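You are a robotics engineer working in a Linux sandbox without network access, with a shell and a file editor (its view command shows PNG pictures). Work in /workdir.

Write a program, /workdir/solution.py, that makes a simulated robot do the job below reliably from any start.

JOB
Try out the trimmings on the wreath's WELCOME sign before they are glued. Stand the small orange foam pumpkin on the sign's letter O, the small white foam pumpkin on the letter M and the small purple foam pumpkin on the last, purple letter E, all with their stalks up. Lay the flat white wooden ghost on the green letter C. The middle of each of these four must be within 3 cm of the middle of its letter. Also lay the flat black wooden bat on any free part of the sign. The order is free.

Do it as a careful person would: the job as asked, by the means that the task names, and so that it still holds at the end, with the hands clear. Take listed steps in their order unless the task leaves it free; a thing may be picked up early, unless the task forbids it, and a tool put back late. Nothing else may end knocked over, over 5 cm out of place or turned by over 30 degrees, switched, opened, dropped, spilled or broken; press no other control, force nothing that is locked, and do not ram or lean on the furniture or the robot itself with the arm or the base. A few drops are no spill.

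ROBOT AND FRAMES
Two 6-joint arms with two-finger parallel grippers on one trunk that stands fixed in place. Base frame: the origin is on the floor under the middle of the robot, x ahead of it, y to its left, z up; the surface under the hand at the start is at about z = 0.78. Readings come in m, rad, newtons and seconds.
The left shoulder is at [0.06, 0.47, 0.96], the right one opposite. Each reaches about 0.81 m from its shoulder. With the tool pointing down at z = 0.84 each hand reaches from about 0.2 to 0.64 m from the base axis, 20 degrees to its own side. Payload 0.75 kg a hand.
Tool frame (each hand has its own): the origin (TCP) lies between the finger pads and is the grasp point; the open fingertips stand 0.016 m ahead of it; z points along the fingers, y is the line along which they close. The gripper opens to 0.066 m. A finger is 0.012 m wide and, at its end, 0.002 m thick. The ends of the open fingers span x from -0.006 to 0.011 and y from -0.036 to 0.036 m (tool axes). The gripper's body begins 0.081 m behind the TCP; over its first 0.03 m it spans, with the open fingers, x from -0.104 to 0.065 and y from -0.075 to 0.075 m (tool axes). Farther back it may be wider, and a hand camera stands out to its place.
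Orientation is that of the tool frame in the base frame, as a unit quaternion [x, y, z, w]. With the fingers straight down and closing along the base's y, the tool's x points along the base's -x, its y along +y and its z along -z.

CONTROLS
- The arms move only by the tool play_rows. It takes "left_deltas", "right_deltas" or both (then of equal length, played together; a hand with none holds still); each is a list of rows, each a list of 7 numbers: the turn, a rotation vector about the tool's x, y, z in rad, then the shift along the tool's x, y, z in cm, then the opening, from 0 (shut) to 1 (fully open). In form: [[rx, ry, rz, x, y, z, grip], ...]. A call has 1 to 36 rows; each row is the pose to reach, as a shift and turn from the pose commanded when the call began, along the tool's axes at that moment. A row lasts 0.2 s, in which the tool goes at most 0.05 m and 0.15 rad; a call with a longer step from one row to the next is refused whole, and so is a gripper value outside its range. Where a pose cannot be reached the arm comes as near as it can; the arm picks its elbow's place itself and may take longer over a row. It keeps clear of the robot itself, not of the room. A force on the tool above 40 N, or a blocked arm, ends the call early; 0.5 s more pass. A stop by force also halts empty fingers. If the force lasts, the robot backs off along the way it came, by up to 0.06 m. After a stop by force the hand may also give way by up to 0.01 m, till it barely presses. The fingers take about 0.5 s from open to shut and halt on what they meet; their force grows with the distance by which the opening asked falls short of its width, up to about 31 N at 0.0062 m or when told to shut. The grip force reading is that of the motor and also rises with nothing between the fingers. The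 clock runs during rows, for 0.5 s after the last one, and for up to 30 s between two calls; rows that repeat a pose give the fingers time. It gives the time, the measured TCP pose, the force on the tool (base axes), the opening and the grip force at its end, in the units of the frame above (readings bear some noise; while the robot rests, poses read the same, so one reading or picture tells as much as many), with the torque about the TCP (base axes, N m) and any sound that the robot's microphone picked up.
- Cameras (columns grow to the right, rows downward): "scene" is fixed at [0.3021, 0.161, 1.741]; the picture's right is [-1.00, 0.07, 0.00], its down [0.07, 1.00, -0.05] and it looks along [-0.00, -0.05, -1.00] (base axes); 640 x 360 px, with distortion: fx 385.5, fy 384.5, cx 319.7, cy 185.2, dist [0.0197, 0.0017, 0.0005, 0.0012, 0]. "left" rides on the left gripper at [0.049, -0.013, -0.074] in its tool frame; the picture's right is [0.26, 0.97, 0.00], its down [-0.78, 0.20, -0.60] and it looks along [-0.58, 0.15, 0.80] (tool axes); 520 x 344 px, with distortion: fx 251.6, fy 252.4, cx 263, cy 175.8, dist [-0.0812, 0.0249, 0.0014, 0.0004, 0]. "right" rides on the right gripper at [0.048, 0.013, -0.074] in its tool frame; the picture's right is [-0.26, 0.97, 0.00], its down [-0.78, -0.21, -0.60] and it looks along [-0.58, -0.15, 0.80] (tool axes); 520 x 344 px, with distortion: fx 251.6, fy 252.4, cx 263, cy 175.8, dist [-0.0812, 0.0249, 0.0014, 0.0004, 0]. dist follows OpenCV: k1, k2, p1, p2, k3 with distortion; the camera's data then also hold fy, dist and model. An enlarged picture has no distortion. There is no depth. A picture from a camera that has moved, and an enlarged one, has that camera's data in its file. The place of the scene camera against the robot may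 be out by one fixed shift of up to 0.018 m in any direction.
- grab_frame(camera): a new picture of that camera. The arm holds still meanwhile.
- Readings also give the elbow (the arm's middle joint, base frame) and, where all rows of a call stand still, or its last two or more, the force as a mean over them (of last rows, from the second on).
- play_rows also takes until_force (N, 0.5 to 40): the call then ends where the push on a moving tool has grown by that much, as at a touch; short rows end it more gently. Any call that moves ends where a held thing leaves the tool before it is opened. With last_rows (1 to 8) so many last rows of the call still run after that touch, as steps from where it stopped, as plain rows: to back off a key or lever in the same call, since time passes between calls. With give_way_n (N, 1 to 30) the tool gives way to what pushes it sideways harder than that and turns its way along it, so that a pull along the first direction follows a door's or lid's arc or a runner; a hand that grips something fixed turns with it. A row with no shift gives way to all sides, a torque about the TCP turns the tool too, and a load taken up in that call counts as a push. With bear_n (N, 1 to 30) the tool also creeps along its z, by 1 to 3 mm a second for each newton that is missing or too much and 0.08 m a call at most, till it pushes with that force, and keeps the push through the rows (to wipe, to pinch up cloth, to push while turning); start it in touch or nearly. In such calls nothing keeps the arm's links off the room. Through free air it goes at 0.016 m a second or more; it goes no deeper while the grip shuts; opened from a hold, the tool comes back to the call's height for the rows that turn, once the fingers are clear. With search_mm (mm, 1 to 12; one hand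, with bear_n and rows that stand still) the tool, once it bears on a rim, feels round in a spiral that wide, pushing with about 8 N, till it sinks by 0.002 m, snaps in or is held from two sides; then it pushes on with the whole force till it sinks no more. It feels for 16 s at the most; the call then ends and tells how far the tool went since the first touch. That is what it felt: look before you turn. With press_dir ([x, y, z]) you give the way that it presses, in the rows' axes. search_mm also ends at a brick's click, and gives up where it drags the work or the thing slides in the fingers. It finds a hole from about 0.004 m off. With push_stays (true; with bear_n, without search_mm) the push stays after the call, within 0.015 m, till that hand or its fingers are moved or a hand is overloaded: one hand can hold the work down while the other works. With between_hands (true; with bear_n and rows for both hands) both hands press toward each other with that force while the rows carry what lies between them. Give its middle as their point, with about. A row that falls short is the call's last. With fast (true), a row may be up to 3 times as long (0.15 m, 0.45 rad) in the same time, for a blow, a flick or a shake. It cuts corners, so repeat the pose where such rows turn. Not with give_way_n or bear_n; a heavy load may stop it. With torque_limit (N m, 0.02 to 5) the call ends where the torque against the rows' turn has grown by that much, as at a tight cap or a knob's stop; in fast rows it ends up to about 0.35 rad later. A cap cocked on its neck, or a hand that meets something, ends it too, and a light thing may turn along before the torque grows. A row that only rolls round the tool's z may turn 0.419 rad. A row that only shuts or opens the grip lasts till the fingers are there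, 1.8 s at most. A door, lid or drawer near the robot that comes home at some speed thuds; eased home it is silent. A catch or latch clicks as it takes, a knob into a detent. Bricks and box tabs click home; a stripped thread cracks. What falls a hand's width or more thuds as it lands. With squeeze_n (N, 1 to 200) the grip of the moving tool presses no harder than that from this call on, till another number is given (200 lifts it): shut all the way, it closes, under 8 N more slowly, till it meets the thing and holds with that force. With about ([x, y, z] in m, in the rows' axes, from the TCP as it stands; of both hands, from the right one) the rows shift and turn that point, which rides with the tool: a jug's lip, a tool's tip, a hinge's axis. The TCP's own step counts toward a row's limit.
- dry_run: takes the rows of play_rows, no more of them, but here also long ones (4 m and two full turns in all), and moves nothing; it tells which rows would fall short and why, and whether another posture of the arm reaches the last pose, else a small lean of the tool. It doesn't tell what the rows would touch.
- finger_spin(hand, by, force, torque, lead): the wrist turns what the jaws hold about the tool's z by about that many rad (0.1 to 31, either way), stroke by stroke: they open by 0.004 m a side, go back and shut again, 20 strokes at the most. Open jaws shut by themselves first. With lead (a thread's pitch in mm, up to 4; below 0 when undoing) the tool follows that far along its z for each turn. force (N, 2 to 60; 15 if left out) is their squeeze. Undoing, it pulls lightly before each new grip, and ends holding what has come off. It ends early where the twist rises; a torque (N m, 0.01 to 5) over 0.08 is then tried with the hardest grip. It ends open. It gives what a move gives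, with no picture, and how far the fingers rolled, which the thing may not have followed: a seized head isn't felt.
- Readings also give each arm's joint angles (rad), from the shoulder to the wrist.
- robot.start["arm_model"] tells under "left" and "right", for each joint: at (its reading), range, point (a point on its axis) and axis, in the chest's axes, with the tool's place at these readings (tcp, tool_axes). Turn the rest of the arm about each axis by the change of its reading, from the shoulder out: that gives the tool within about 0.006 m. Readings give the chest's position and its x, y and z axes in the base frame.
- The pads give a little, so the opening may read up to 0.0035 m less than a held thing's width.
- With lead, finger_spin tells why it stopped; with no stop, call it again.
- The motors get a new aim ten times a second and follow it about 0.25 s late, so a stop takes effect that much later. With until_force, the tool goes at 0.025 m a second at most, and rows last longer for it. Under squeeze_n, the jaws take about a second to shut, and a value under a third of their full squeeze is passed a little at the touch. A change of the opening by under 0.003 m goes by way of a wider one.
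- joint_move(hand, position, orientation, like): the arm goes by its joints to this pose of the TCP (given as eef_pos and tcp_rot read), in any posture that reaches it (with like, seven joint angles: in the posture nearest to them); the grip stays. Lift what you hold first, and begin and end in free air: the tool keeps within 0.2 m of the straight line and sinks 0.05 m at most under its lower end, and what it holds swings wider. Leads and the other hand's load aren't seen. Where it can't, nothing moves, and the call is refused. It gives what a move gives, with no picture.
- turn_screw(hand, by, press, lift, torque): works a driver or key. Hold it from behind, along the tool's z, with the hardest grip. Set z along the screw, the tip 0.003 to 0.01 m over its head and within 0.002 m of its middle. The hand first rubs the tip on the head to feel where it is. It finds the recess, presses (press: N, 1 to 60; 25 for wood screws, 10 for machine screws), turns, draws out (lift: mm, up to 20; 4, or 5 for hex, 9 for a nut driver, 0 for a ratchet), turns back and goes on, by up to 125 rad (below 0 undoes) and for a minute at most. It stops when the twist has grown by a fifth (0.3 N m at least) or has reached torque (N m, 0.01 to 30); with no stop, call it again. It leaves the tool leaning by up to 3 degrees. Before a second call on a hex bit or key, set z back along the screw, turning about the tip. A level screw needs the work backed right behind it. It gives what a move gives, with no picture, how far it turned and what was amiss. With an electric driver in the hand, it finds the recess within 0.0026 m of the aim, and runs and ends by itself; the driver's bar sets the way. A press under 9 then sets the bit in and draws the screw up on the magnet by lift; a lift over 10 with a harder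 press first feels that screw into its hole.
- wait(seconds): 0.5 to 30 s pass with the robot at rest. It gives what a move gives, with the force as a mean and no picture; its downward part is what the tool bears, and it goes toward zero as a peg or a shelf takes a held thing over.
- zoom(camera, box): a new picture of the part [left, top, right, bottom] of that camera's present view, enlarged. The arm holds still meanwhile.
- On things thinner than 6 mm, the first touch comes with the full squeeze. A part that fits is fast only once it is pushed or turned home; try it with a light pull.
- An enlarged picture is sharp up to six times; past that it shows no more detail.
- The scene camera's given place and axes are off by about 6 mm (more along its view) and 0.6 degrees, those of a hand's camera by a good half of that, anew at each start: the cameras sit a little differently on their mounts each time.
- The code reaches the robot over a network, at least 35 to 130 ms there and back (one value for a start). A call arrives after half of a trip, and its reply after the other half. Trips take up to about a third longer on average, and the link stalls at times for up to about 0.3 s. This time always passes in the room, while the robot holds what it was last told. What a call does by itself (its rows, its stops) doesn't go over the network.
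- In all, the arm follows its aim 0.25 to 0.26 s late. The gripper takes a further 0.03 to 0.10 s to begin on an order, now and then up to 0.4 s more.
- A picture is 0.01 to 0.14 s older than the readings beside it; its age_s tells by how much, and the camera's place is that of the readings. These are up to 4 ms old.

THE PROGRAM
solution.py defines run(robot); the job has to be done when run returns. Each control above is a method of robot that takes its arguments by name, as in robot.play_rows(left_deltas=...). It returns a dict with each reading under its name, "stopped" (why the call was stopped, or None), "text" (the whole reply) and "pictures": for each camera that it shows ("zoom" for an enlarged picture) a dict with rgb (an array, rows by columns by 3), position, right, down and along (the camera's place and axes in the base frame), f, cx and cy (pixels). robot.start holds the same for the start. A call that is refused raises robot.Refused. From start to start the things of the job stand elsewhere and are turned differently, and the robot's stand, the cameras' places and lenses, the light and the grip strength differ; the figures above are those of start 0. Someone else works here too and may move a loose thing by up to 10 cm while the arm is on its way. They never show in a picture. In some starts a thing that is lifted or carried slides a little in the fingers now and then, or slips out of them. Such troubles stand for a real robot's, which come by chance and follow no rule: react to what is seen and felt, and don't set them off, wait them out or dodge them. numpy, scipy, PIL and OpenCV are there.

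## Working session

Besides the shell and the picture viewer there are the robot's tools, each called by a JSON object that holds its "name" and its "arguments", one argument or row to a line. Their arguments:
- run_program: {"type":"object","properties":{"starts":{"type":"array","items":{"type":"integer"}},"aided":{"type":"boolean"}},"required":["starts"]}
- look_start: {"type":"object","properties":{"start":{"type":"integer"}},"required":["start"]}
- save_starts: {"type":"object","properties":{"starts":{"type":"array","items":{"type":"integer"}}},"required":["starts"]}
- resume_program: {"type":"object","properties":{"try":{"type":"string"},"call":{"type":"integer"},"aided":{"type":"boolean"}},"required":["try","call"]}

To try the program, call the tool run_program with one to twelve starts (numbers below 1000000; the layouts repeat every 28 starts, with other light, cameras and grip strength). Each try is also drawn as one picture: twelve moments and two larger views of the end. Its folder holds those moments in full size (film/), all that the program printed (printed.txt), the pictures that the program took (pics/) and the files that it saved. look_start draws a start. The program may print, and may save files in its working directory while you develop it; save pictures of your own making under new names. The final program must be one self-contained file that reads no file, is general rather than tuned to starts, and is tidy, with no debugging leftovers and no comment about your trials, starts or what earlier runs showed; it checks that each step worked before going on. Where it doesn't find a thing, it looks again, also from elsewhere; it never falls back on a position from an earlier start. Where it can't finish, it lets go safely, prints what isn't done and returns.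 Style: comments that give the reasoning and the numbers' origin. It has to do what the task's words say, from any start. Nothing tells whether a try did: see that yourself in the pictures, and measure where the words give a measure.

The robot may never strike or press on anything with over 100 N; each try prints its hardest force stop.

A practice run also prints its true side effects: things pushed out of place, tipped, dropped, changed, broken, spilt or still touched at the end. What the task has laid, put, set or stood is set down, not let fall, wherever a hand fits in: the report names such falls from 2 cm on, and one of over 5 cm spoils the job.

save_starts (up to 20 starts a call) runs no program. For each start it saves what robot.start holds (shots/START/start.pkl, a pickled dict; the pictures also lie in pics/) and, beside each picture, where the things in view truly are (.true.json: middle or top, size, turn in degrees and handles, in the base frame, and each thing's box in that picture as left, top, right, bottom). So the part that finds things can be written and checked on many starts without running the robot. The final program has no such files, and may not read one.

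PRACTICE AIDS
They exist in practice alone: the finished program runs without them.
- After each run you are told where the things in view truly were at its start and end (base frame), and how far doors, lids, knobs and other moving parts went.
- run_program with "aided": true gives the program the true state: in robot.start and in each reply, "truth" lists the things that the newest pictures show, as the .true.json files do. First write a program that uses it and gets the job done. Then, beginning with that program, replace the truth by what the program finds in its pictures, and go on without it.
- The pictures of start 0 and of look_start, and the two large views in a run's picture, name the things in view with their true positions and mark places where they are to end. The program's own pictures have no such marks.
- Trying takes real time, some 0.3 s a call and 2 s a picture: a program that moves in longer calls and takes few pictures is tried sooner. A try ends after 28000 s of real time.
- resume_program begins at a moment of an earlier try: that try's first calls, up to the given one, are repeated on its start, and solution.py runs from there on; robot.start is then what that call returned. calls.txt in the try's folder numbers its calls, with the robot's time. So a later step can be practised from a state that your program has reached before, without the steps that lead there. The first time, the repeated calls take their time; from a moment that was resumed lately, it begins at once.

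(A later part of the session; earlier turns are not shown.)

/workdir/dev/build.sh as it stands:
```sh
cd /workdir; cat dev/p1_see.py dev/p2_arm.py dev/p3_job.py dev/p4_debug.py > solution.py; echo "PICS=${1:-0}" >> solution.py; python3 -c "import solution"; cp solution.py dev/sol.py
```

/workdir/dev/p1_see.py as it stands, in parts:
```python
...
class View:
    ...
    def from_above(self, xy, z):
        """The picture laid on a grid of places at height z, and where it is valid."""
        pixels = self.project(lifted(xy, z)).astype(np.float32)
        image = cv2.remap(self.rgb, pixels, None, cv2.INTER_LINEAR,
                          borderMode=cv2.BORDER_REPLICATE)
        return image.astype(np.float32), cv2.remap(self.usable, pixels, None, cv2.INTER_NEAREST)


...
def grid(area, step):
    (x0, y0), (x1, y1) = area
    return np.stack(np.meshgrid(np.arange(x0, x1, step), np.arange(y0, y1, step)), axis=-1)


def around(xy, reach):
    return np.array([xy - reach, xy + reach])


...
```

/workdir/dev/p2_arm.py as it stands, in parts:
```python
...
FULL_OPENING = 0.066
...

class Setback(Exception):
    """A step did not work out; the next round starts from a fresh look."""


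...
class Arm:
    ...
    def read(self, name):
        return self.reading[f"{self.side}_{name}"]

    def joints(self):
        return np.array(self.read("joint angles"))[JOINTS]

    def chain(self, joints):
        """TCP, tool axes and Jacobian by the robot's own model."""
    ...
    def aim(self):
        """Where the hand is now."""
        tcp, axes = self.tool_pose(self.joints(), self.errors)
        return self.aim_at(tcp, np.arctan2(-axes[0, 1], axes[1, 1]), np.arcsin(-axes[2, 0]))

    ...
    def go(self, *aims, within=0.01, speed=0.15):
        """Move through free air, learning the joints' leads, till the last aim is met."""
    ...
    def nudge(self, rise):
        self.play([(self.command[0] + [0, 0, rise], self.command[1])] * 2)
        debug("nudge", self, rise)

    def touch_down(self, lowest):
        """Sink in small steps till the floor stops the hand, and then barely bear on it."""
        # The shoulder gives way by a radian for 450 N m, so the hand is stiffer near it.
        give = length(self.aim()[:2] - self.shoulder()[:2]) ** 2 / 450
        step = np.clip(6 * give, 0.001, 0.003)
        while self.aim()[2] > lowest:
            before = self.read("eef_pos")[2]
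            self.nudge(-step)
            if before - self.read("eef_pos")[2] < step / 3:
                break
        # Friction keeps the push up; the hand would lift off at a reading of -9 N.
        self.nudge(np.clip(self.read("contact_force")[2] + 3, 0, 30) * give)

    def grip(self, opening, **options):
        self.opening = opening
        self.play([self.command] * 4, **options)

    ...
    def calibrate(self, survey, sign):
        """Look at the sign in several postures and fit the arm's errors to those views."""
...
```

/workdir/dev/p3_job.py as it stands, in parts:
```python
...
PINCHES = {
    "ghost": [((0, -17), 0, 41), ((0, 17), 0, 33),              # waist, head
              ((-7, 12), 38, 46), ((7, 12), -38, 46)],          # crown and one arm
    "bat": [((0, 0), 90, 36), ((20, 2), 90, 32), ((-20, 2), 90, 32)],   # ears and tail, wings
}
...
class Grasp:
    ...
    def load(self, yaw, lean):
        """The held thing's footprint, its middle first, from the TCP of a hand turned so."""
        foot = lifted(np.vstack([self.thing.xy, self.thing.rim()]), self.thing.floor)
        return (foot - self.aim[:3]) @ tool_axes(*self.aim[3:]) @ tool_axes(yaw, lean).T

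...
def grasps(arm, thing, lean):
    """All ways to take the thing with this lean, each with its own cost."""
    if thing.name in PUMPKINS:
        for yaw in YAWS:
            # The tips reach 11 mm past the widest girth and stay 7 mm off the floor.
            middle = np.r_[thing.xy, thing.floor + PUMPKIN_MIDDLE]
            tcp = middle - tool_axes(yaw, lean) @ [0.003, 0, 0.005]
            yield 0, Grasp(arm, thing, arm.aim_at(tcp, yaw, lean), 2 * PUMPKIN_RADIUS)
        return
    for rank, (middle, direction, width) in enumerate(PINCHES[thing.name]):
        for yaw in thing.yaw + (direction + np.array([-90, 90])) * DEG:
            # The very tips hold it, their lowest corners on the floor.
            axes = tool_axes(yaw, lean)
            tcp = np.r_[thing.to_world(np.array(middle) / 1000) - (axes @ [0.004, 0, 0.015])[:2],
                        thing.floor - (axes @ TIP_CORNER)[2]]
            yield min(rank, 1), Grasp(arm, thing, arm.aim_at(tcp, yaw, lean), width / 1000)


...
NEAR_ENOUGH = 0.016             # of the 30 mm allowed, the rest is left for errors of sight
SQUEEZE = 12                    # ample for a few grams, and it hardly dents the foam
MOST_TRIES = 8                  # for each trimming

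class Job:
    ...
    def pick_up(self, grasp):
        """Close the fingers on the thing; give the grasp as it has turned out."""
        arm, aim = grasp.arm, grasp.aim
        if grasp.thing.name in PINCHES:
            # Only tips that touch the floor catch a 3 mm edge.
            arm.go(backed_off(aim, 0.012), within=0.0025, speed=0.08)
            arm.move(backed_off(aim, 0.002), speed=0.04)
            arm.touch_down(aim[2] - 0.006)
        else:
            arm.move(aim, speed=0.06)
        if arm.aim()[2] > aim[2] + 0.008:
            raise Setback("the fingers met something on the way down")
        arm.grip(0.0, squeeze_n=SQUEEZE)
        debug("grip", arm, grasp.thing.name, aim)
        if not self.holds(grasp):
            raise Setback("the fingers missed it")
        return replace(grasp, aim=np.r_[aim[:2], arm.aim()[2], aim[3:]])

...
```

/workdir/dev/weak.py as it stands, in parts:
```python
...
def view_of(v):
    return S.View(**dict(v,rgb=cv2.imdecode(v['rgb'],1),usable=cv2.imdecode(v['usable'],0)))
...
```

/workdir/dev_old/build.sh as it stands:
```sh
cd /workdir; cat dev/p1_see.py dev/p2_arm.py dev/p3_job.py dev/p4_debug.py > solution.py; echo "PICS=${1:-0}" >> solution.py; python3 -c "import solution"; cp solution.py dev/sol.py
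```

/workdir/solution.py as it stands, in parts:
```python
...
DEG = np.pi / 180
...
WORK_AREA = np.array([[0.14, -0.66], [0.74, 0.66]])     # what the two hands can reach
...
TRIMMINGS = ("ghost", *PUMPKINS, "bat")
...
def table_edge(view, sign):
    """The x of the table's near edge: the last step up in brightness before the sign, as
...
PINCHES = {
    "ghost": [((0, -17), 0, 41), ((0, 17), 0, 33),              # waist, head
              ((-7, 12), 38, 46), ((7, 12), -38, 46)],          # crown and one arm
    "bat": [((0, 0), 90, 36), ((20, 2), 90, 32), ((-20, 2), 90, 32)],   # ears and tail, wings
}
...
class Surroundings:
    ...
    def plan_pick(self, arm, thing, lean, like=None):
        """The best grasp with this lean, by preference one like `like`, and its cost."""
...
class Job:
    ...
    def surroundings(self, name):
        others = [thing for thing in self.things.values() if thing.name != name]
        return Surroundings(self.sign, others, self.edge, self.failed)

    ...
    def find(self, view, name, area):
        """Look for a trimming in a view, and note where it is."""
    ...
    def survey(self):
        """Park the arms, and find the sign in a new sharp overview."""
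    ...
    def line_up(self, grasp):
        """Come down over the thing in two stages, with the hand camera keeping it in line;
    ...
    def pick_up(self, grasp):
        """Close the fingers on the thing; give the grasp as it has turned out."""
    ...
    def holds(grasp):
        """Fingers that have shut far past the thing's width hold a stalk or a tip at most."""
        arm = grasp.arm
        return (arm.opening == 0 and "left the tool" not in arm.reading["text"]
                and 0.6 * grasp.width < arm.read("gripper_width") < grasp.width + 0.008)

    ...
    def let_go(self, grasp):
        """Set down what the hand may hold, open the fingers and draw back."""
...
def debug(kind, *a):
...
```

```bash
cd /workdir; cat > dev/crops.py <<'EOF'
import sys,pickle,numpy as np,cv2
sys.path.insert(0,'dev'); import sol as S
from weak import view_of
ims=[]
for a in sys.argv[1:]:
    d,ix=a.split(':'); L=pickle.load(open('runs/'+d+'/log.pkl','rb'))
    for i in map(int,ix.split(',')):
        v,name,area,known,found,truth=L[i]; f=found[0]
        im,val=view_of(v).from_above(S.grid(S.around(f['xy'],0.06),0.0004)[:300,:300],f['floor']+(0.003 if name in S.OUTLINES else 0.018))
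        im=np.ascontiguousarray(im[...,::-1].astype('uint8')); im[val==0]=(60,0,0)
        tl=[t.get('tilt') for t in (truth or []) if 'centre' in t and np.hypot(*(np.array(t['centre'][:2])-f['xy']))<0.04 and t['name']!='welcome sign']
        cv2.putText(im,'%s#%d %s %.2f %s'%(d.split('start')[1],i,name[:6],f['score'],tl),(2,14),0,0.5,(0,255,0),1); cv2.circle(im,(150,150),2,(0,0,255),-1); ims.append(im)
ims+=[0*ims[0]]*(-len(ims)%5)
cv2.imwrite('m.png',np.vstack([np.hstack(ims[k:k+5]) for k in range(0,len(ims),5)]))
EOF
python3 dev/crops.py 013_start2:27,33,39,16,18 013_start9:28,12,14,19,21; sed -n '/find#11/,/find#17/p' runs/013_start9/out.txt | cut -c1-140
```

```text
  find#11 H ghost [302.4 160.8] yaw -23 score 0.93/0.31 up 1 same 0.00
    move l [315. 170. 809.  29.   5.] err [ 0.5 -0.7 -0.6 -0.4  0.1] lead [-3. -1. -0. -2.  0. -3.] F [1.3, -4.2, 5.9] t 106.0
    move l [316. 170. 799.  29.   5.] err [-0.2  0.3 -0.1 -0.4  0. ] lead [-4. -3.  1. -1. -4.  3.] F [1.6, -4.4, 6.0] t 107.8
    nudge -1.9 at [315.8 170.2 797.4] ez 796.6 F [0.2, -2.8, 9.5] T [0.11, 0.24, 0.11]
    nudge -1.9 at [316.  169.8 797.4] ez 796.5 F [-0.2, -2.9, 14.5] T [0.18, 0.42, 0.09]
    nudge 5.7 at [315.8 170.2 797.4] ez 796.6 F [1.5, -2.7, 1.8] T [-0.45, -0.25, -0.08]
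  grip ghost w 45.5 f 10.1 off [-0.4  0.8  0.5] F [1.2, -2.5, 3.3] t 113.0
!! ['stopped in row 6 (left hand): the held thing left the tool'] t 114.8
  grip ghost w 59.8 f 0.1 off [0. 0. 0.] F [4.4, -4.4, 1.2] t 116.4
    move l [321. 171. 889.  37.   5.] err [ 0.8 -1.4  4.8 -0.3 -0.1] lead [ -3. -20. -16.   1.   9.   1.] F [0.7, 0.5, -7.6] t 118.8
  expected [302.4 160.8]
  RESULT ghost 3 5 0 stopped in row 6 (left hand): the held thing left the tool; the comman
    move l [ 310.  180.  866. -113.    5.] err [ 1.1  0.5  1.   0.5 -0.2] lead [ -3.  -0.   3.   7.  -4. -11.] F [2.4, -4.1, 7.5] t 126.3
  find#12 H ghost [304.  163.6] yaw -16 score 0.95/0.34 up 1 same 0.00
    move l [ 309.  181.  837. -106.    5.] err [-0.7  0.6 -0.8  0.   0.1] lead [ 1. -1.  1.  3. -4.  1.] F [0.3, -1.6, 5.1] t 128.5
  find#13 H ghost [303.6 164.4] yaw -16 score 0.95/0.35 up 1 same 0.00
    move l [ 308.  179.  809. -106.    5.] err [ 0.9 -1.2  0.7  0.   0.1] lead [  1.  -2.   5.   2.  -4. -11.] F [3.8, -1.1, 6.4] t 130.6
    move l [ 308.  178.  799. -106.    5.] err [ 0.6  0.7 -0.6 -0.1 -0.1] lead [ 2. -3.  4.  4. -3. -8.] F [2.9, -3.4, 6.3] t 132.4
    nudge -1.8 at [308.7 178.7 797.7] ez 796.5 F [3.7, -2.5, 9.6] T [0.4, 0.38, -0.05]
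    nudge -1.8 at [308.4 179.  797.3] ez 796.5 F [3.6, -1.3, 15.2] T [0.61, 0.6, -0.1]
    nudge 5.6 at [308.  179.2 797.3] ez 796.5 F [3.4, -2.2, 1.9] T [-0.12, -0.18, -0.08]
!! ['stopped in row 1 (left hand): the held thing left the tool'] t 137.1
  grip ghost w 46.5 f 0.0 off [0. 0. 0.] F [-0.2, -0.5, 1.1] t 138.7
    move l [ 308.  179.  867. -107.    5.] err [ 1.2 -0.4  0.3  0.2 -0.1] lead [  0. -22. -12.   2.   8.  -6.] F [-1.3, 2.0, -10.0] t 141.1
  expected [303.6 164.4]
  RESULT ghost 1 5 15 stopped in row 1 (left hand): the held thing left the tool; the comman
    move l [ 300.  151.  866. -106.    5.] err [ 0.1  1.1  0.1 -0.4 -0.1] lead [ 2.  0.  2.  3. -4. -3.] F [2.1, -2.8, 6.7] t 144.2
  find#14 H ghost [294.8 137.6] yaw -4 score 0.96/0.34 up 1 same 0.00
    move l [294. 124. 866. -94.   5.] err [-0.2  0.1 -1.7 -0.  -0.3] lead [ 1. -4.  3.  6. -4. -5.] F [1.8, -1.5, 6.2] t 146.9
  find#15 H ghost [294.8 138.4] yaw -4 score 0.89/0.30 up 1 same 0.00
    move l [294. 122. 837. -94.   5.] err [-0.8 -0.8  0.1 -0.   0.1] lead [ 0. -6.  5. -0. -8. -1.] F [2.2, -3.1, 5.6] t 149.3
  find#16 H ghost [294.  137.6] yaw -4 score 0.89/0.38 up 1 same 0.00
    move l [293. 119. 809. -94.   5.] err [ 0.7  1.1 -0.1 -0.1  0. ] lead [ 4. -5.  3. -1. -7. -0.] F [3.6, -3.1, 5.2] t 151.4
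    move l [293. 118. 799. -94.   5.] err [-0.5  0.7 -0.5 -0.3 -0.2] lead [  4.  -6.   3.  -1. -10.   4.] F [0.0, 0.3, 5.0] t 153.2
    nudge -2.2 at [292.2 118.9 797. ] ez 796.3 F [1.0, 1.4, 9.9] T [0.37, 0.36, 0.0]
    nudge -2.2 at [292.2 118.9 797. ] ez 796.3 F [0.3, 2.8, 15.2] T [0.57, 0.64, -0.17]
    nudge 6.8 at [292.  119.2 796.9] ez 796.4 F [-1.5, 2.1, 2.3] T [-0.34, -0.3, -0.04]
  grip ghost w 40.3 f 10.5 off [-1.2  1.4  0.2] F [-0.3, 0.2, 2.8] t 158.4
!! ['stopped in row 13 (left hand): the held thing left the tool'] t 161.6
  grip ghost w 54.9 f 0.1 off [0. 0. 0.] F [-1.7, 1.2, 0.6] t 164.4
    move l [301. 122. 895. -86.  17.] err [-0.3 -1.8 -1.3 -0.6 -0.3] lead [  0. -31.  -3.   3.   1.   4.] F [-0.8, 1.9, -9.8] t 166.9
  expected [294.  137.6]
  RESULT ghost 0 5 20 stopped in row 13 (left hand): the held thing left the tool; the comma
    move l [ 290.  289.  866. -102.    0.] err [ 0.7 -1.8  1.5  0.4  0.5] lead [-4.  1.  3. -1.  0. -6.] F [1.9, -2.8, 7.4] t 170.7
  find#17 H bat [290.  273.2] yaw 78 score 0.94/0.42 up 1 same 0.00
```

View /workdir/m.png

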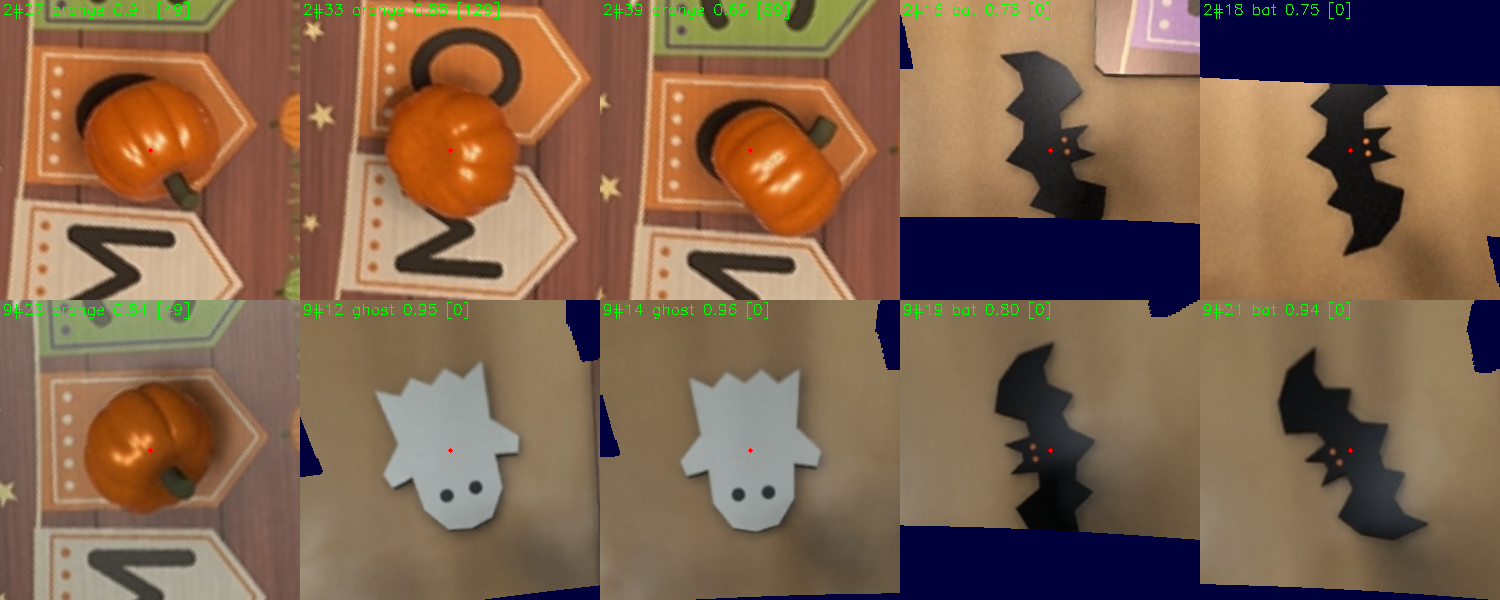

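```bash
cd /workdir; python3 - <<'EOF'
s=open('dev/p2_arm.py').read()
s=s.replace('''        self.nudge(np.clip(self.read("contact_force")[2] + 3, 0, 30) * give)''','''        self.nudge(np.clip(self.read("contact_force")[2] - EASE, 0, 30) * give)''')
s=s.replace("class Setback(","EASE = -3\n\n\nclass Setback(")
open('dev/p2_arm.py','w').write(s)
EOF
cat > dev/x_pinch.py <<'EOF'

def _run(robot):
    global EASE, SQUEEZE
    job = Job(robot)
    view = job.survey()
    job.bare_sign, job.edge = (view, job.sign), table_edge(view, job.sign)
    debug("edge", job.edge)
    for name in TRIMMINGS: job.find(view, name, WORK_AREA)
    arm = job.arms[0]
    arm.calibrate(view, job.sign)
    ALL = dict(PINCHES)
    def sync():
        if not arm.command_known:
            tcp, axes = arm.chain(arm.joints())[:2]
            arm.reading = robot.joint_move(hand=arm.side, position=tcp.tolist(), like=list(arm.read("joint angles")), orientation=Rotation.from_matrix(axes).as_quat().tolist())
            arm.command, arm.command_known = (tcp, axes), True
    trials = [("ghost", l, s, e) for e in (-3, 14) for l, s in ((0, 12), (5, 12), (0, 6), (5, 6), (5, 22))] + [("orange pumpkin", 0, 12, -3)] * 5
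    PINCHES["ghost"] = ALL["ghost"][:1]
    for name, lean, SQUEEZE, EASE in trials:
        cost, grasp = job.surroundings(name).plan_pick(arm, job.things[name], lean * DEG)
        try:
            grasp = job.line_up(grasp)
            try:
                grasp = job.pick_up(grasp)
                up = arm.aim() + [0, 0, 0.022, 0, 0]
                home = np.r_[0.29, up[1:]]
                for aims in ([up, home + [0.02, 0, 0, 0.6, 0], home], [home + [0.03, 0, 0, -0.4, 0], home + [0, 0, 0.005, 0, 0.2], home]):
                    arm.go(*aims, speed=0.1)
                    debug("grip", arm, name, up)
                debug("RESULT", name, lean, SQUEEZE, EASE, job.holds(grasp))
            finally:
                job.let_go(grasp)
        except Setback as e:
            debug("RESULT", name, lean, SQUEEZE, EASE, str(e)[:60])
        arm.opening = FULL_OPENING
        sync()
EOF
bash dev/build.sh; cat dev/x_pinch.py >> solution.py
```

```text
(no output)
```

{"name": "run_program", "arguments": {
  "starts": [9,4,15],
  "aided": true
}}

```text
start 9: the program ran to its end; ended at 473 s after 251 calls; force stops 0; side effects: none; picture: runs/014_start9/film.png
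truly, at the start (base frame, m): wooden ghost middle [0.287, 0.169, 0.781], turned -24.0 degrees; welcome sign middle [0.42, 0.035, 0.783], turned 86.0 degrees; wooden bat middle [0.281, 0.281, 0.781], turned 77.0 degrees; foam pumpkin middle [0.296, -0.202, 0.804], turned -122.0 degrees; sign face top [0.428, 0.157, 0.784], turned 86.0 degrees; foam pumpkin middle [0.261, 0.002, 0.804], turned -91.0 degrees; foam pumpkin middle [0.35, -0.366, 0.804], turned 9.0 degrees; tied mesh curl middle [0.727, 0.158, 0.824], its own corners [[0.708, 0.218, 0.803], [0.774, 0.131, 0.826], [0.759, 0.115, 0.824], [0.67, 0.172, 0.812]], 82% lying open
truly, at the end (base frame, m): wooden ghost middle [0.29, 0.092, 0.781], turned -21.0 degrees; welcome sign middle [0.42, 0.035, 0.783], turned 86.0 degrees; wooden bat middle [0.281, 0.281, 0.781], turned 77.0 degrees; foam pumpkin middle [0.296, -0.202, 0.804], turned -122.0 degrees; sign face top [0.428, 0.157, 0.784], turned 86.0 degrees; foam pumpkin middle [0.279, 0.004, 0.804], turned -107.0 degrees; foam pumpkin middle [0.35, -0.366, 0.804], turned 9.0 degrees; small bowl middle [0.61, -0.73, 0.801], turned -90.0 degrees

start 4: the program ran to its end; ended at 441 s after 241 calls; force stops 0; side effects: none; picture: runs/014_start4/film.png
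truly, at the start (base frame, m): wooden ghost middle [0.27, 0.292, 0.781], turned -111.0 degrees; welcome sign middle [0.417, 0.096, 0.783], turned 84.0 degrees; wooden bat middle [0.296, 0.42, 0.781], turned 154.0 degrees; foam pumpkin middle [0.24, 0.012, 0.804], turned -4.0 degrees; sign face top [0.431, 0.216, 0.784], turned 83.0 degrees; foam pumpkin middle [0.279, 0.103, 0.804], turned 179.0 degrees; foam pumpkin middle [0.428, -0.29, 0.804], turned 143.0 degrees
truly, at the end (base frame, m): wooden ghost middle [0.3, 0.3, 0.781], turned -112.0 degrees; welcome sign middle [0.417, 0.096, 0.783], turned 84.0 degrees; wooden bat middle [0.296, 0.42, 0.781], turned 154.0 degrees; foam pumpkin middle [0.24, 0.012, 0.804], turned -4.0 degrees; sign face top [0.431, 0.216, 0.784], turned 83.0 degrees; foam pumpkin middle [0.286, 0.103, 0.804], turned -179.0 degrees; foam pumpkin middle [0.428, -0.29, 0.804], turned 143.0 degrees; small bowl middle [0.61, -0.63, 0.801], turned -90.0 degrees

start 15: the program ran to its end; ended at 462 s after 244 calls; force stops 0; side effects: none; picture: runs/014_start15/film.png
truly, at the start (base frame, m): wooden ghost middle [0.256, 0.078, 0.781], turned -5.0 degrees; welcome sign middle [0.428, 0.059, 0.783], turned 90.0 degrees; wooden bat middle [0.239, 0.156, 0.781], turned 150.0 degrees; foam pumpkin middle [0.266, -0.195, 0.804], turned 45.0 degrees; sign face top [0.428, 0.181, 0.784], turned 89.0 degrees; foam pumpkin middle [0.243, -0.024, 0.804], turned -86.0 degrees; foam pumpkin middle [0.422, -0.37, 0.804], turned 100.0 degrees; tied mesh curl middle [0.727, 0.158, 0.824], its own corners [[0.708, 0.218, 0.803], [0.774, 0.131, 0.826], [0.759, 0.115, 0.824], [0.67, 0.172, 0.812]], 82% lying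 open; tied mesh curl middle [0.763, 0.167, 0.834], its own corners [[0.766, 0.212, 0.806], [0.779, 0.121, 0.842], [0.775, 0.121, 0.844], [0.754, 0.21, 0.807]], 57% lying open; tied mesh curl middle [0.75, 0.094, 0.832], its own corners [[0.747, 0.121, 0.834], [0.78, 0.111, 0.832], [0.772, 0.085, 0.828], [0.721, 0.065, 0.819]], 100% lying open; tied mesh curl middle [0.765, 0.07, 0.871], its own corners [[0.731, 0.058, 0.878], [0.771, 0.109, 0.853], [0.788, 0.096, 0.862], [0.753, 0.045, 0.887]], 32% lying open
truly, at the end (base frame, m): wooden ghost middle [0.299, 0.071, 0.781], turned -12.0 degrees; welcome sign middle [0.428, 0.059, 0.783], turned 90.0 degrees; wooden bat middle [0.239, 0.156, 0.781], turned 150.0 degrees; foam pumpkin middle [0.266, -0.195, 0.804], turned 45.0 degrees; sign face top [0.428, 0.181, 0.784], turned 89.0 degrees; foam pumpkin middle [0.291, -0.014, 0.804], turned -95.0 degrees; foam pumpkin middle [0.422, -0.37, 0.804], turned 100.0 degrees; small bowl middle [0.61, -0.73, 0.801], turned -90.0 degrees
```

```bash
cd /workdir; for r in runs/014_*; do echo == $r; grep -E 'RESULT|edge|grip' $r/out.txt | sed -E 's/^  grip [a-z ]+ w ([0-9.]+).*/w\1/' | tr '\n' ' ' | sed -E 's/(True|False|the tool;?|missed it|way|was) /\1\n/g' | cut -c1-170; done
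```

```text
== runs/014_start15
  edge 0.19900000000000007 w41.0 w41.0 w41.0   RESULT ghost 0 12 -3 True
w55.1 w40.3 w40.3 w40.3   RESULT ghost 5 12 -3 True
w55.4 w41.0 w41.0 w41.0   RESULT ghost 0 6 -3 True
w55.1 w41.8 w41.8 w41.8   RESULT ghost 5 6 -3 True
w54.7 w41.0 w41.0 w41.0   RESULT ghost 5 22 -3 True
w54.7 w41.4 w41.4 w41.4   RESULT ghost 0 12 14 True
w55.4 w40.3 w40.3 w40.3   RESULT ghost 5 12 14 True
w55.1 w42.5 w41.8 w41.8   RESULT ghost 0 6 14 True
w55.4 w46.4 w0.0 w0.0   RESULT ghost 5 6 14 False
w54.7 w41.8 w41.4 w41.4   RESULT ghost 5 22 14 True
w54.4 w49.3 w49.3 w49.3   RESULT orange pumpkin 0 12 -3 True
w65.9 w49.3 w49.3 w49.3   RESULT orange pumpkin 0 12 -3 True
w65.9 w48.6 w48.6 w48.6   RESULT orange pumpkin 0 12 -3 True
w65.5 w48.2 w48.2 w48.2   RESULT orange pumpkin 0 12 -3 True
w65.9 w47.5 w47.5 w47.5   RESULT orange pumpkin 0 12 -3 True
w65.5 
== runs/014_start4
  edge 0.20700000000000007 w41.3 w41.3 w41.3   RESULT ghost 0 12 -3 True
w55.1 w41.6 w41.6 w41.6   RESULT ghost 5 12 -3 True
w54.5 w41.3 w41.3 w41.3   RESULT ghost 0 6 -3 True
w55.4 w41.3 w41.3 w41.3   RESULT ghost 5 6 -3 True
w55.1 w41.3 w41.3 w40.9   RESULT ghost 5 22 -3 True
w55.1 w41.6 w41.3 w41.3   RESULT ghost 0 12 14 True
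w55.4 w43.9 w41.3 w41.3   RESULT ghost 5 12 14 True
w55.4 w52.5 w56.4   RESULT ghost 0 6 14 the fingers missed it
w53.1 w54.8   RESULT ghost 5 6 14 the fingers missed it
w41.6 w41.6 w41.6   RESULT ghost 5 22 14 True
w54.5 w49.2 w49.2 w49.2   RESULT orange pumpkin 0 12 -3 True
w66.0 w49.2 w49.2 w49.2   RESULT orange pumpkin 0 12 -3 True
w66.0 w49.2 w49.2 w49.2   RESULT orange pumpkin 0 12 -3 True
w66.0 w49.2 w49.2 w49.2   RESULT orange pumpkin 0 12 -3 True
w66.0 w49.2 w49.2 w49.2   RESULT orange pumpkin 0 12 -3 True
w66.0 
== runs/014_start9
  edge 0.21600000000000008 w40.9 w40.9 w54.9   RESULT ghost 0 12 -3 stopped in row 14 (left hand): the held thing left the tool;
w40.3 w40.3 w40.3   RESULT ghost 5 12 -3 True
w55.3 w41.6 w40.9 w40.9   RESULT ghost 0 6 -3 True
w54.9 w41.6 w41.3 w54.2   RESULT ghost 5 6 -3 stopped in row 10 (left hand): the held thing left the tool;
w40.9 w40.9 w40.9   RESULT ghost 5 22 -3 True
w54.9 w41.3 w41.3 w41.3   RESULT ghost 0 12 14 True
w55.3 w40.3 w40.3 w55.3   RESULT ghost 5 12 14 stopped in row 14 (left hand): the held thing left the tool;
w51.8 w54.9   RESULT ghost 0 6 14 the fingers missed it
w45.5 w0.0 w0.0   RESULT ghost 5 6 14 False
w54.9 w39.9 w39.9 w39.9   RESULT ghost 5 22 14 True
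w54.9 w49.3 w49.3 w49.3   RESULT orange pumpkin 0 12 -3 True
w66.1 w49.3 w48.6 w48.6   RESULT orange pumpkin 0 12 -3 True
w66.1 w49.0 w49.0 w49.0   RESULT orange pumpkin 0 12 -3 True
w66.1 w49.0 w49.0 w49.0   RESULT orange pumpkin 0 12 -3 True
w65.8 w45.8 w45.8 w45.8   RESULT orange pumpkin 0 12 -3 True
w66.1 
```

```bash
cd /workdir; for r in runs/014_start9 runs/014_start4; do echo $r; sed -n '/H orange/,$p' $r/out.txt | grep -E -B1 'grip orange' | grep -v '^--' | cut -c1-110 | grep -E 'nudge|w 4' | head -20; done; grep -B5 -A2 '^!!' runs/014_start9/out.txt | cut -c1-150
```

```text
runs/014_start9
  grip orange pumpkin w 49.3 f 10.0 off [-1.4  1.2 -1.9] F [-1.6, 2.9, 5.6] t 340.8
  grip orange pumpkin w 49.3 f 10.3 off [19.8  2.1 -3.3] F [9.7, -22.6, -4.6] t 344.8
  grip orange pumpkin w 49.3 f 10.9 off [19.4 -0.1 -0.7] F [-9.0, 21.5, 0.7] t 348.3
    nudge 8.9 at [289.2 -11.  801.6] ez 800.0 F [0.4, -2.5, 1.8] T [-0.28, -0.24, -0.07]
  grip orange pumpkin w 49.3 f 10.9 off [-0.4  2.  -3.6] F [-5.3, 11.9, 2.3] t 370.9
  grip orange pumpkin w 48.6 f 10.1 off [ 2.4 -1.2  3.6] F [9.7, -17.8, -3.6] t 375.0
  grip orange pumpkin w 48.6 f 10.5 off [ 0.7  1.  -3.6] F [-8.9, 21.9, 1.2] t 378.4
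    nudge 8.7 at [289.   -7.3 799.6] ez 798.5 F [-2.7, 4.9, 0.5] T [-0.35, -0.2, 0.0]
  grip orange pumpkin w 49.0 f 10.5 off [-0.2 -1.7  0.3] F [-3.3, 6.2, 4.5] t 401.1
  grip orange pumpkin w 49.0 f 10.2 off [-0.2 -0.8 -0.5] F [11.1, -22.8, -3.8] t 405.1
  grip orange pumpkin w 49.0 f 10.8 off [-4.7  1.5  0.1] F [-10.3, 20.9, 1.0] t 408.6
    nudge 8.3 at [287.5 -12.  803.4] ez 802.3 F [-2.0, 1.2, 1.1] T [-0.32, -0.22, -0.02]
  grip orange pumpkin w 49.0 f 10.3 off [-2.1  0.  -1.3] F [1.1, -2.5, 5.9] t 427.3
  grip orange pumpkin w 49.0 f 9.6 off [ 5.3 -1.   0.8] F [10.8, -20.5, -6.0] t 431.4
  grip orange pumpkin w 49.0 f 10.1 off [ 3.8 -0.6  0.1] F [-9.2, 19.2, 1.0] t 434.8
    nudge 8.1 at [287.9  -8.6 802.3] ez 801.0 F [-6.6, 13.4, 1.4] T [-0.33, -0.11, 0.05]
  grip orange pumpkin w 45.8 f 10.9 off [-0.4  1.7 -4. ] F [2.5, -4.2, 3.8] t 454.6
  grip orange pumpkin w 45.8 f 11.1 off [ 2.7  1.1 -1.1] F [10.1, -21.8, -4.9] t 458.7
  grip orange pumpkin w 45.8 f 11.1 off [ 2.1  0.5 -0.5] F [-9.3, 20.8, -0.1] t 462.1
    nudge 8.1 at [289.4  -7.4 797.4] ez 796.6 F [-1.8, 4.5, 1.2] T [-0.29, -0.19, -0.07]
runs/014_start4
  grip orange pumpkin w 49.2 f 10.0 off [-1.3  1.7 -2.5] F [-1.7, 2.9, 5.0] t 318.6
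  grip orange pumpkin w 49.2 f 9.9 off [ 5.4  2.6 -8.5] F [9.1, -15.4, -4.8] t 322.6
  grip orange pumpkin w 49.2 f 9.2 off [ 7.4 -1.2  2.9] F [-7.8, 14.9, 1.3] t 325.9
    nudge 5.3 at [289.9  99.  800.6] ez 800.2 F [3.1, -1.2, 3.1] T [-0.48, -0.19, 0.03]
  grip orange pumpkin w 49.2 f 9.6 off [ 0.5  2.7 -3. ] F [-1.0, 1.7, 5.4] t 344.3
  grip orange pumpkin w 49.2 f 9.6 off [-2.8  0.3 -0.9] F [9.6, -15.1, -5.2] t 348.3
  grip orange pumpkin w 49.2 f 9.1 off [-1.2  0.7 -1.4] F [-7.7, 15.5, 1.7] t 351.6
    nudge 5.6 at [290.8  98.1 800.5] ez 799.3 F [3.9, -5.5, 3.1] T [-0.3, -0.13, -0.02]
  grip orange pumpkin w 49.2 f 9.8 off [ 0.5  0.4 -0.9] F [2.7, -2.9, 7.3] t 371.1
  grip orange pumpkin w 49.2 f 10.2 off [-0.6 -0.6 -0. ] F [10.4, -14.9, -5.0] t 375.1
  grip orange pumpkin w 49.2 f 10.1 off [-1.3  0.1 -1.3] F [-8.1, 13.7, 1.2] t 378.5
    nudge 6.0 at [288.8  98.3 802.2] ez 801.4 F [2.0, -1.5, 3.6] T [-0.36, -0.28, -0.04]
  grip orange pumpkin w 49.2 f 9.9 off [-1.2 -0.2 -0.9] F [3.3, -5.3, 6.1] t 396.8
  grip orange pumpkin w 49.2 f 9.6 off [ 3.4  0.6 -1. ] F [10.0, -14.6, -4.4] t 400.8
  grip orange pumpkin w 49.2 f 9.7 off [ 2.4 -0.7 -0.8] F [-8.0, 15.4, 1.4] t 404.2
    nudge 5.9 at [289.   96.3 801.2] ez 801.4 F [0.7, -1.0, 2.6] T [-0.48, -0.2, 0.0]
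  grip orange pumpkin w 49.2 f 9.4 off [-1.5  2.1 -2.1] F [-1.3, 3.4, 3.7] t 423.8
  grip orange pumpkin w 49.2 f 9.7 off [ 0.4  0.3 -0.7] F [10.3, -13.8, -3.7] t 427.8
  grip orange pumpkin w 49.2 f 9.6 off [ 1.7  0.7 -0.1] F [-8.2, 14.0, 1.7] t 431.1
    nudge 6.1 at [289.4  99.6 801.3] ez 800.4 F [-0.1, 0.3, 4.7] T [-0.4, -0.25, -0.01]
    nudge -2.0 at [288.9 143.3 796.6] ez 795.6 F [-1.3, -0.2, 14.5] T [0.38, 0.0, 0.03]
    nudge 5.9 at [288.5 143.5 796.6] ez 795.7 F [1.4, -3.6, 2.8] T [-0.25, -0.44, -0.07]
  grip ghost w 40.9 f 9.6 off [1.2 2.3 0.6] F [1.2, -0.6, 2.2] t 59.4
    move l [ 290.  145.  819. -113.   -0.] err [-0.2 -0.3 -1.4  0.5  0.1] lead [  3. -35.   0.   0.   1. -11.] F [9.2, -11.8, -5.1] t 63.4
  grip ghost w 40.9 f 10.1 off [ 1.2 -0.3 -1.4] F [9.2, -11.8, -5.1] t 63.4
!! ['stopped in row 14 (left hand): the held thing left the tool'] t 66.9
  grip ghost w 54.9 f 0.0 off [0. 0. 0.] F [-1.0, 0.8, -0.2] t 68.9
    move l [ 288.  145.  886. -113.    0.] err [ 0.4 -1.1  5.1 -0.   0.8] lead [  4. -18. -11.  -3.   4.   3.] F [-1.3, 1.4, -9.5] t 71.4
--
    nudge -2.5 at [289.4  86.3 797.3] ez 796.2 F [-0.1, 0.6, 11.7] T [0.37, -0.04, 0.07]
    nudge 6.2 at [289.4  86.3 797.3] ez 796.3 F [3.3, -3.0, 0.8] T [-0.22, -0.42, -0.05]
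  grip ghost w 41.6 f 4.5 off [0.3 0.8 1. ] F [5.3, -10.7, 4.3] t 149.5
    move l [290.  87. 820. -99.   5.] err [ 0.2  0.5 -1.1  0.7 -0.1] lead [  1. -41.   6.   3.  -2. -10.] F [8.1, -11.3, -6.8] t 153.5
  grip ghost w 41.3 f 3.8 off [ 0.2  0.5 -1.1] F [8.1, -11.3, -6.8] t 153.5
!! ['stopped in row 10 (left hand): the held thing left the tool'] t 156.0
  grip ghost w 54.2 f 0.1 off [0. 0. 0.] F [-2.2, 3.5, -1.0] t 158.8
    move l [ 301.   88.  896. -110.   12.] err [ 3.9 -3.1  4.  -0.7 -0.1] lead [  0. -43.   7.  10.  -5.   7.] F [-1.6, 1.9, -9.6] t 161.2
--
    nudge -2.6 at [288.   77.4 797.4] ez 796.2 F [0.7, -0.2, 16.1] T [0.56, 0.14, 0.02]
    nudge 0.9 at [288.   77.4 797.4] ez 796.2 F [1.0, -0.4, 15.4] T [0.51, 0.02, -0.04]
  grip ghost w 40.3 f 11.0 off [-1.3 -1.9  1. ] F [-3.1, 2.9, 11.6] t 237.6
    move l [ 290.   76.  820. -109.    6.] err [-0.7  0.9  0.1 -0.  -0.1] lead [  1. -39.   1.   5.  -1.  -1.] F [11.2, -15.8, -5.1] t 241.6
  grip ghost w 40.3 f 10.3 off [2.  0.9 0.1] F [11.2, -15.8, -5.1] t 241.6
!! ['stopped in row 14 (left hand): the held thing left the tool'] t 244.8
  grip ghost w 55.3 f 0.1 off [0. 0. 0.] F [0.1, -0.1, 0.4] t 247.1
    move l [ 290.   77.  888. -108.    7.] err [ 1.7 -1.1  9.7  0.   0.9] lead [  3. -17. -12.  -3.   2.   5.] F [1.0, -0.1, -7.9] t 249.6
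```

```bash
cd /workdir; python3 - <<'EOF'
s=open('dev/p2_arm.py').read()
s=s.replace('''[2] - EASE, 0, 30)''','''[2] + 3, 0, 30)''').replace("EASE = -3\n\n\n","")
open('dev/p2_arm.py','w').write(s)
s=open('dev/p3_job.py').read()
s=s.replace('''SQUEEZE = 12                    # ample for a few grams, and it hardly dents the foam
''','')
s=s.replace('''        arm.grip(0.0, squeeze_n=SQUEEZE)
''','''        # 12 N hardly dent the foam; tips on the floor also have its friction to overcome.
        arm.grip(0.0, squeeze_n=22 if grasp.thing.name in PINCHES else 12)
''')
s=s.replace('''    "ghost": [((0, -17), 0, 41), ((0, 17), 0, 33),              # waist, head
              ((-7, 12), 38, 46), ((7, 12), -38, 46)],          # crown and one arm
''','''    "ghost": [((0, -17), 0, 41),                                # waist
              ((-7, 12), 38, 46), ((7, 12), -38, 46),           # crown and one arm
              ((0, 16), 0, 33)],                                # head
''')
s=s.replace("yield min(rank, 1), Grasp","yield (rank + 1) // 2 + 5 * lean, Grasp")
open('dev/p3_job.py','w').write(s)
EOF
cat > dev/brief.sh <<'EOF'
for r in "$@"; do echo "== $r"; grep -E -e '^(plan|!!|   res|  edge)' -e ' H ' -e '  grip' $r/out.txt | sed -E -e 's/  */ /g' -e 's/\. / /g' -e 's/ pumpkin//' -e 's/^ grip [a-z]+ w ([0-9]+).*/w\1/' -e 's/^ find#([0-9]+) H.*score ([0-9.]+).* up ([01]).*/#\1:\2u\3/' -e 's/u1$//' -e 's/ relay False//' -e 's/cost //' -e 's/\[ ?[-0-9.]+ [-0-9.]+ [-0-9.]+ ([-0-9.]+) ([-0-9.]+) ?\]/[\1 \2]/' -e 's/(edge 0....).*/\1/' | tr '\n' ' ' | sed -e 's/plan/|/g'; echo; cat $r/printed.txt | cut -c1-150; done
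EOF
bash dev/build.sh
```

```text
(no output)
```

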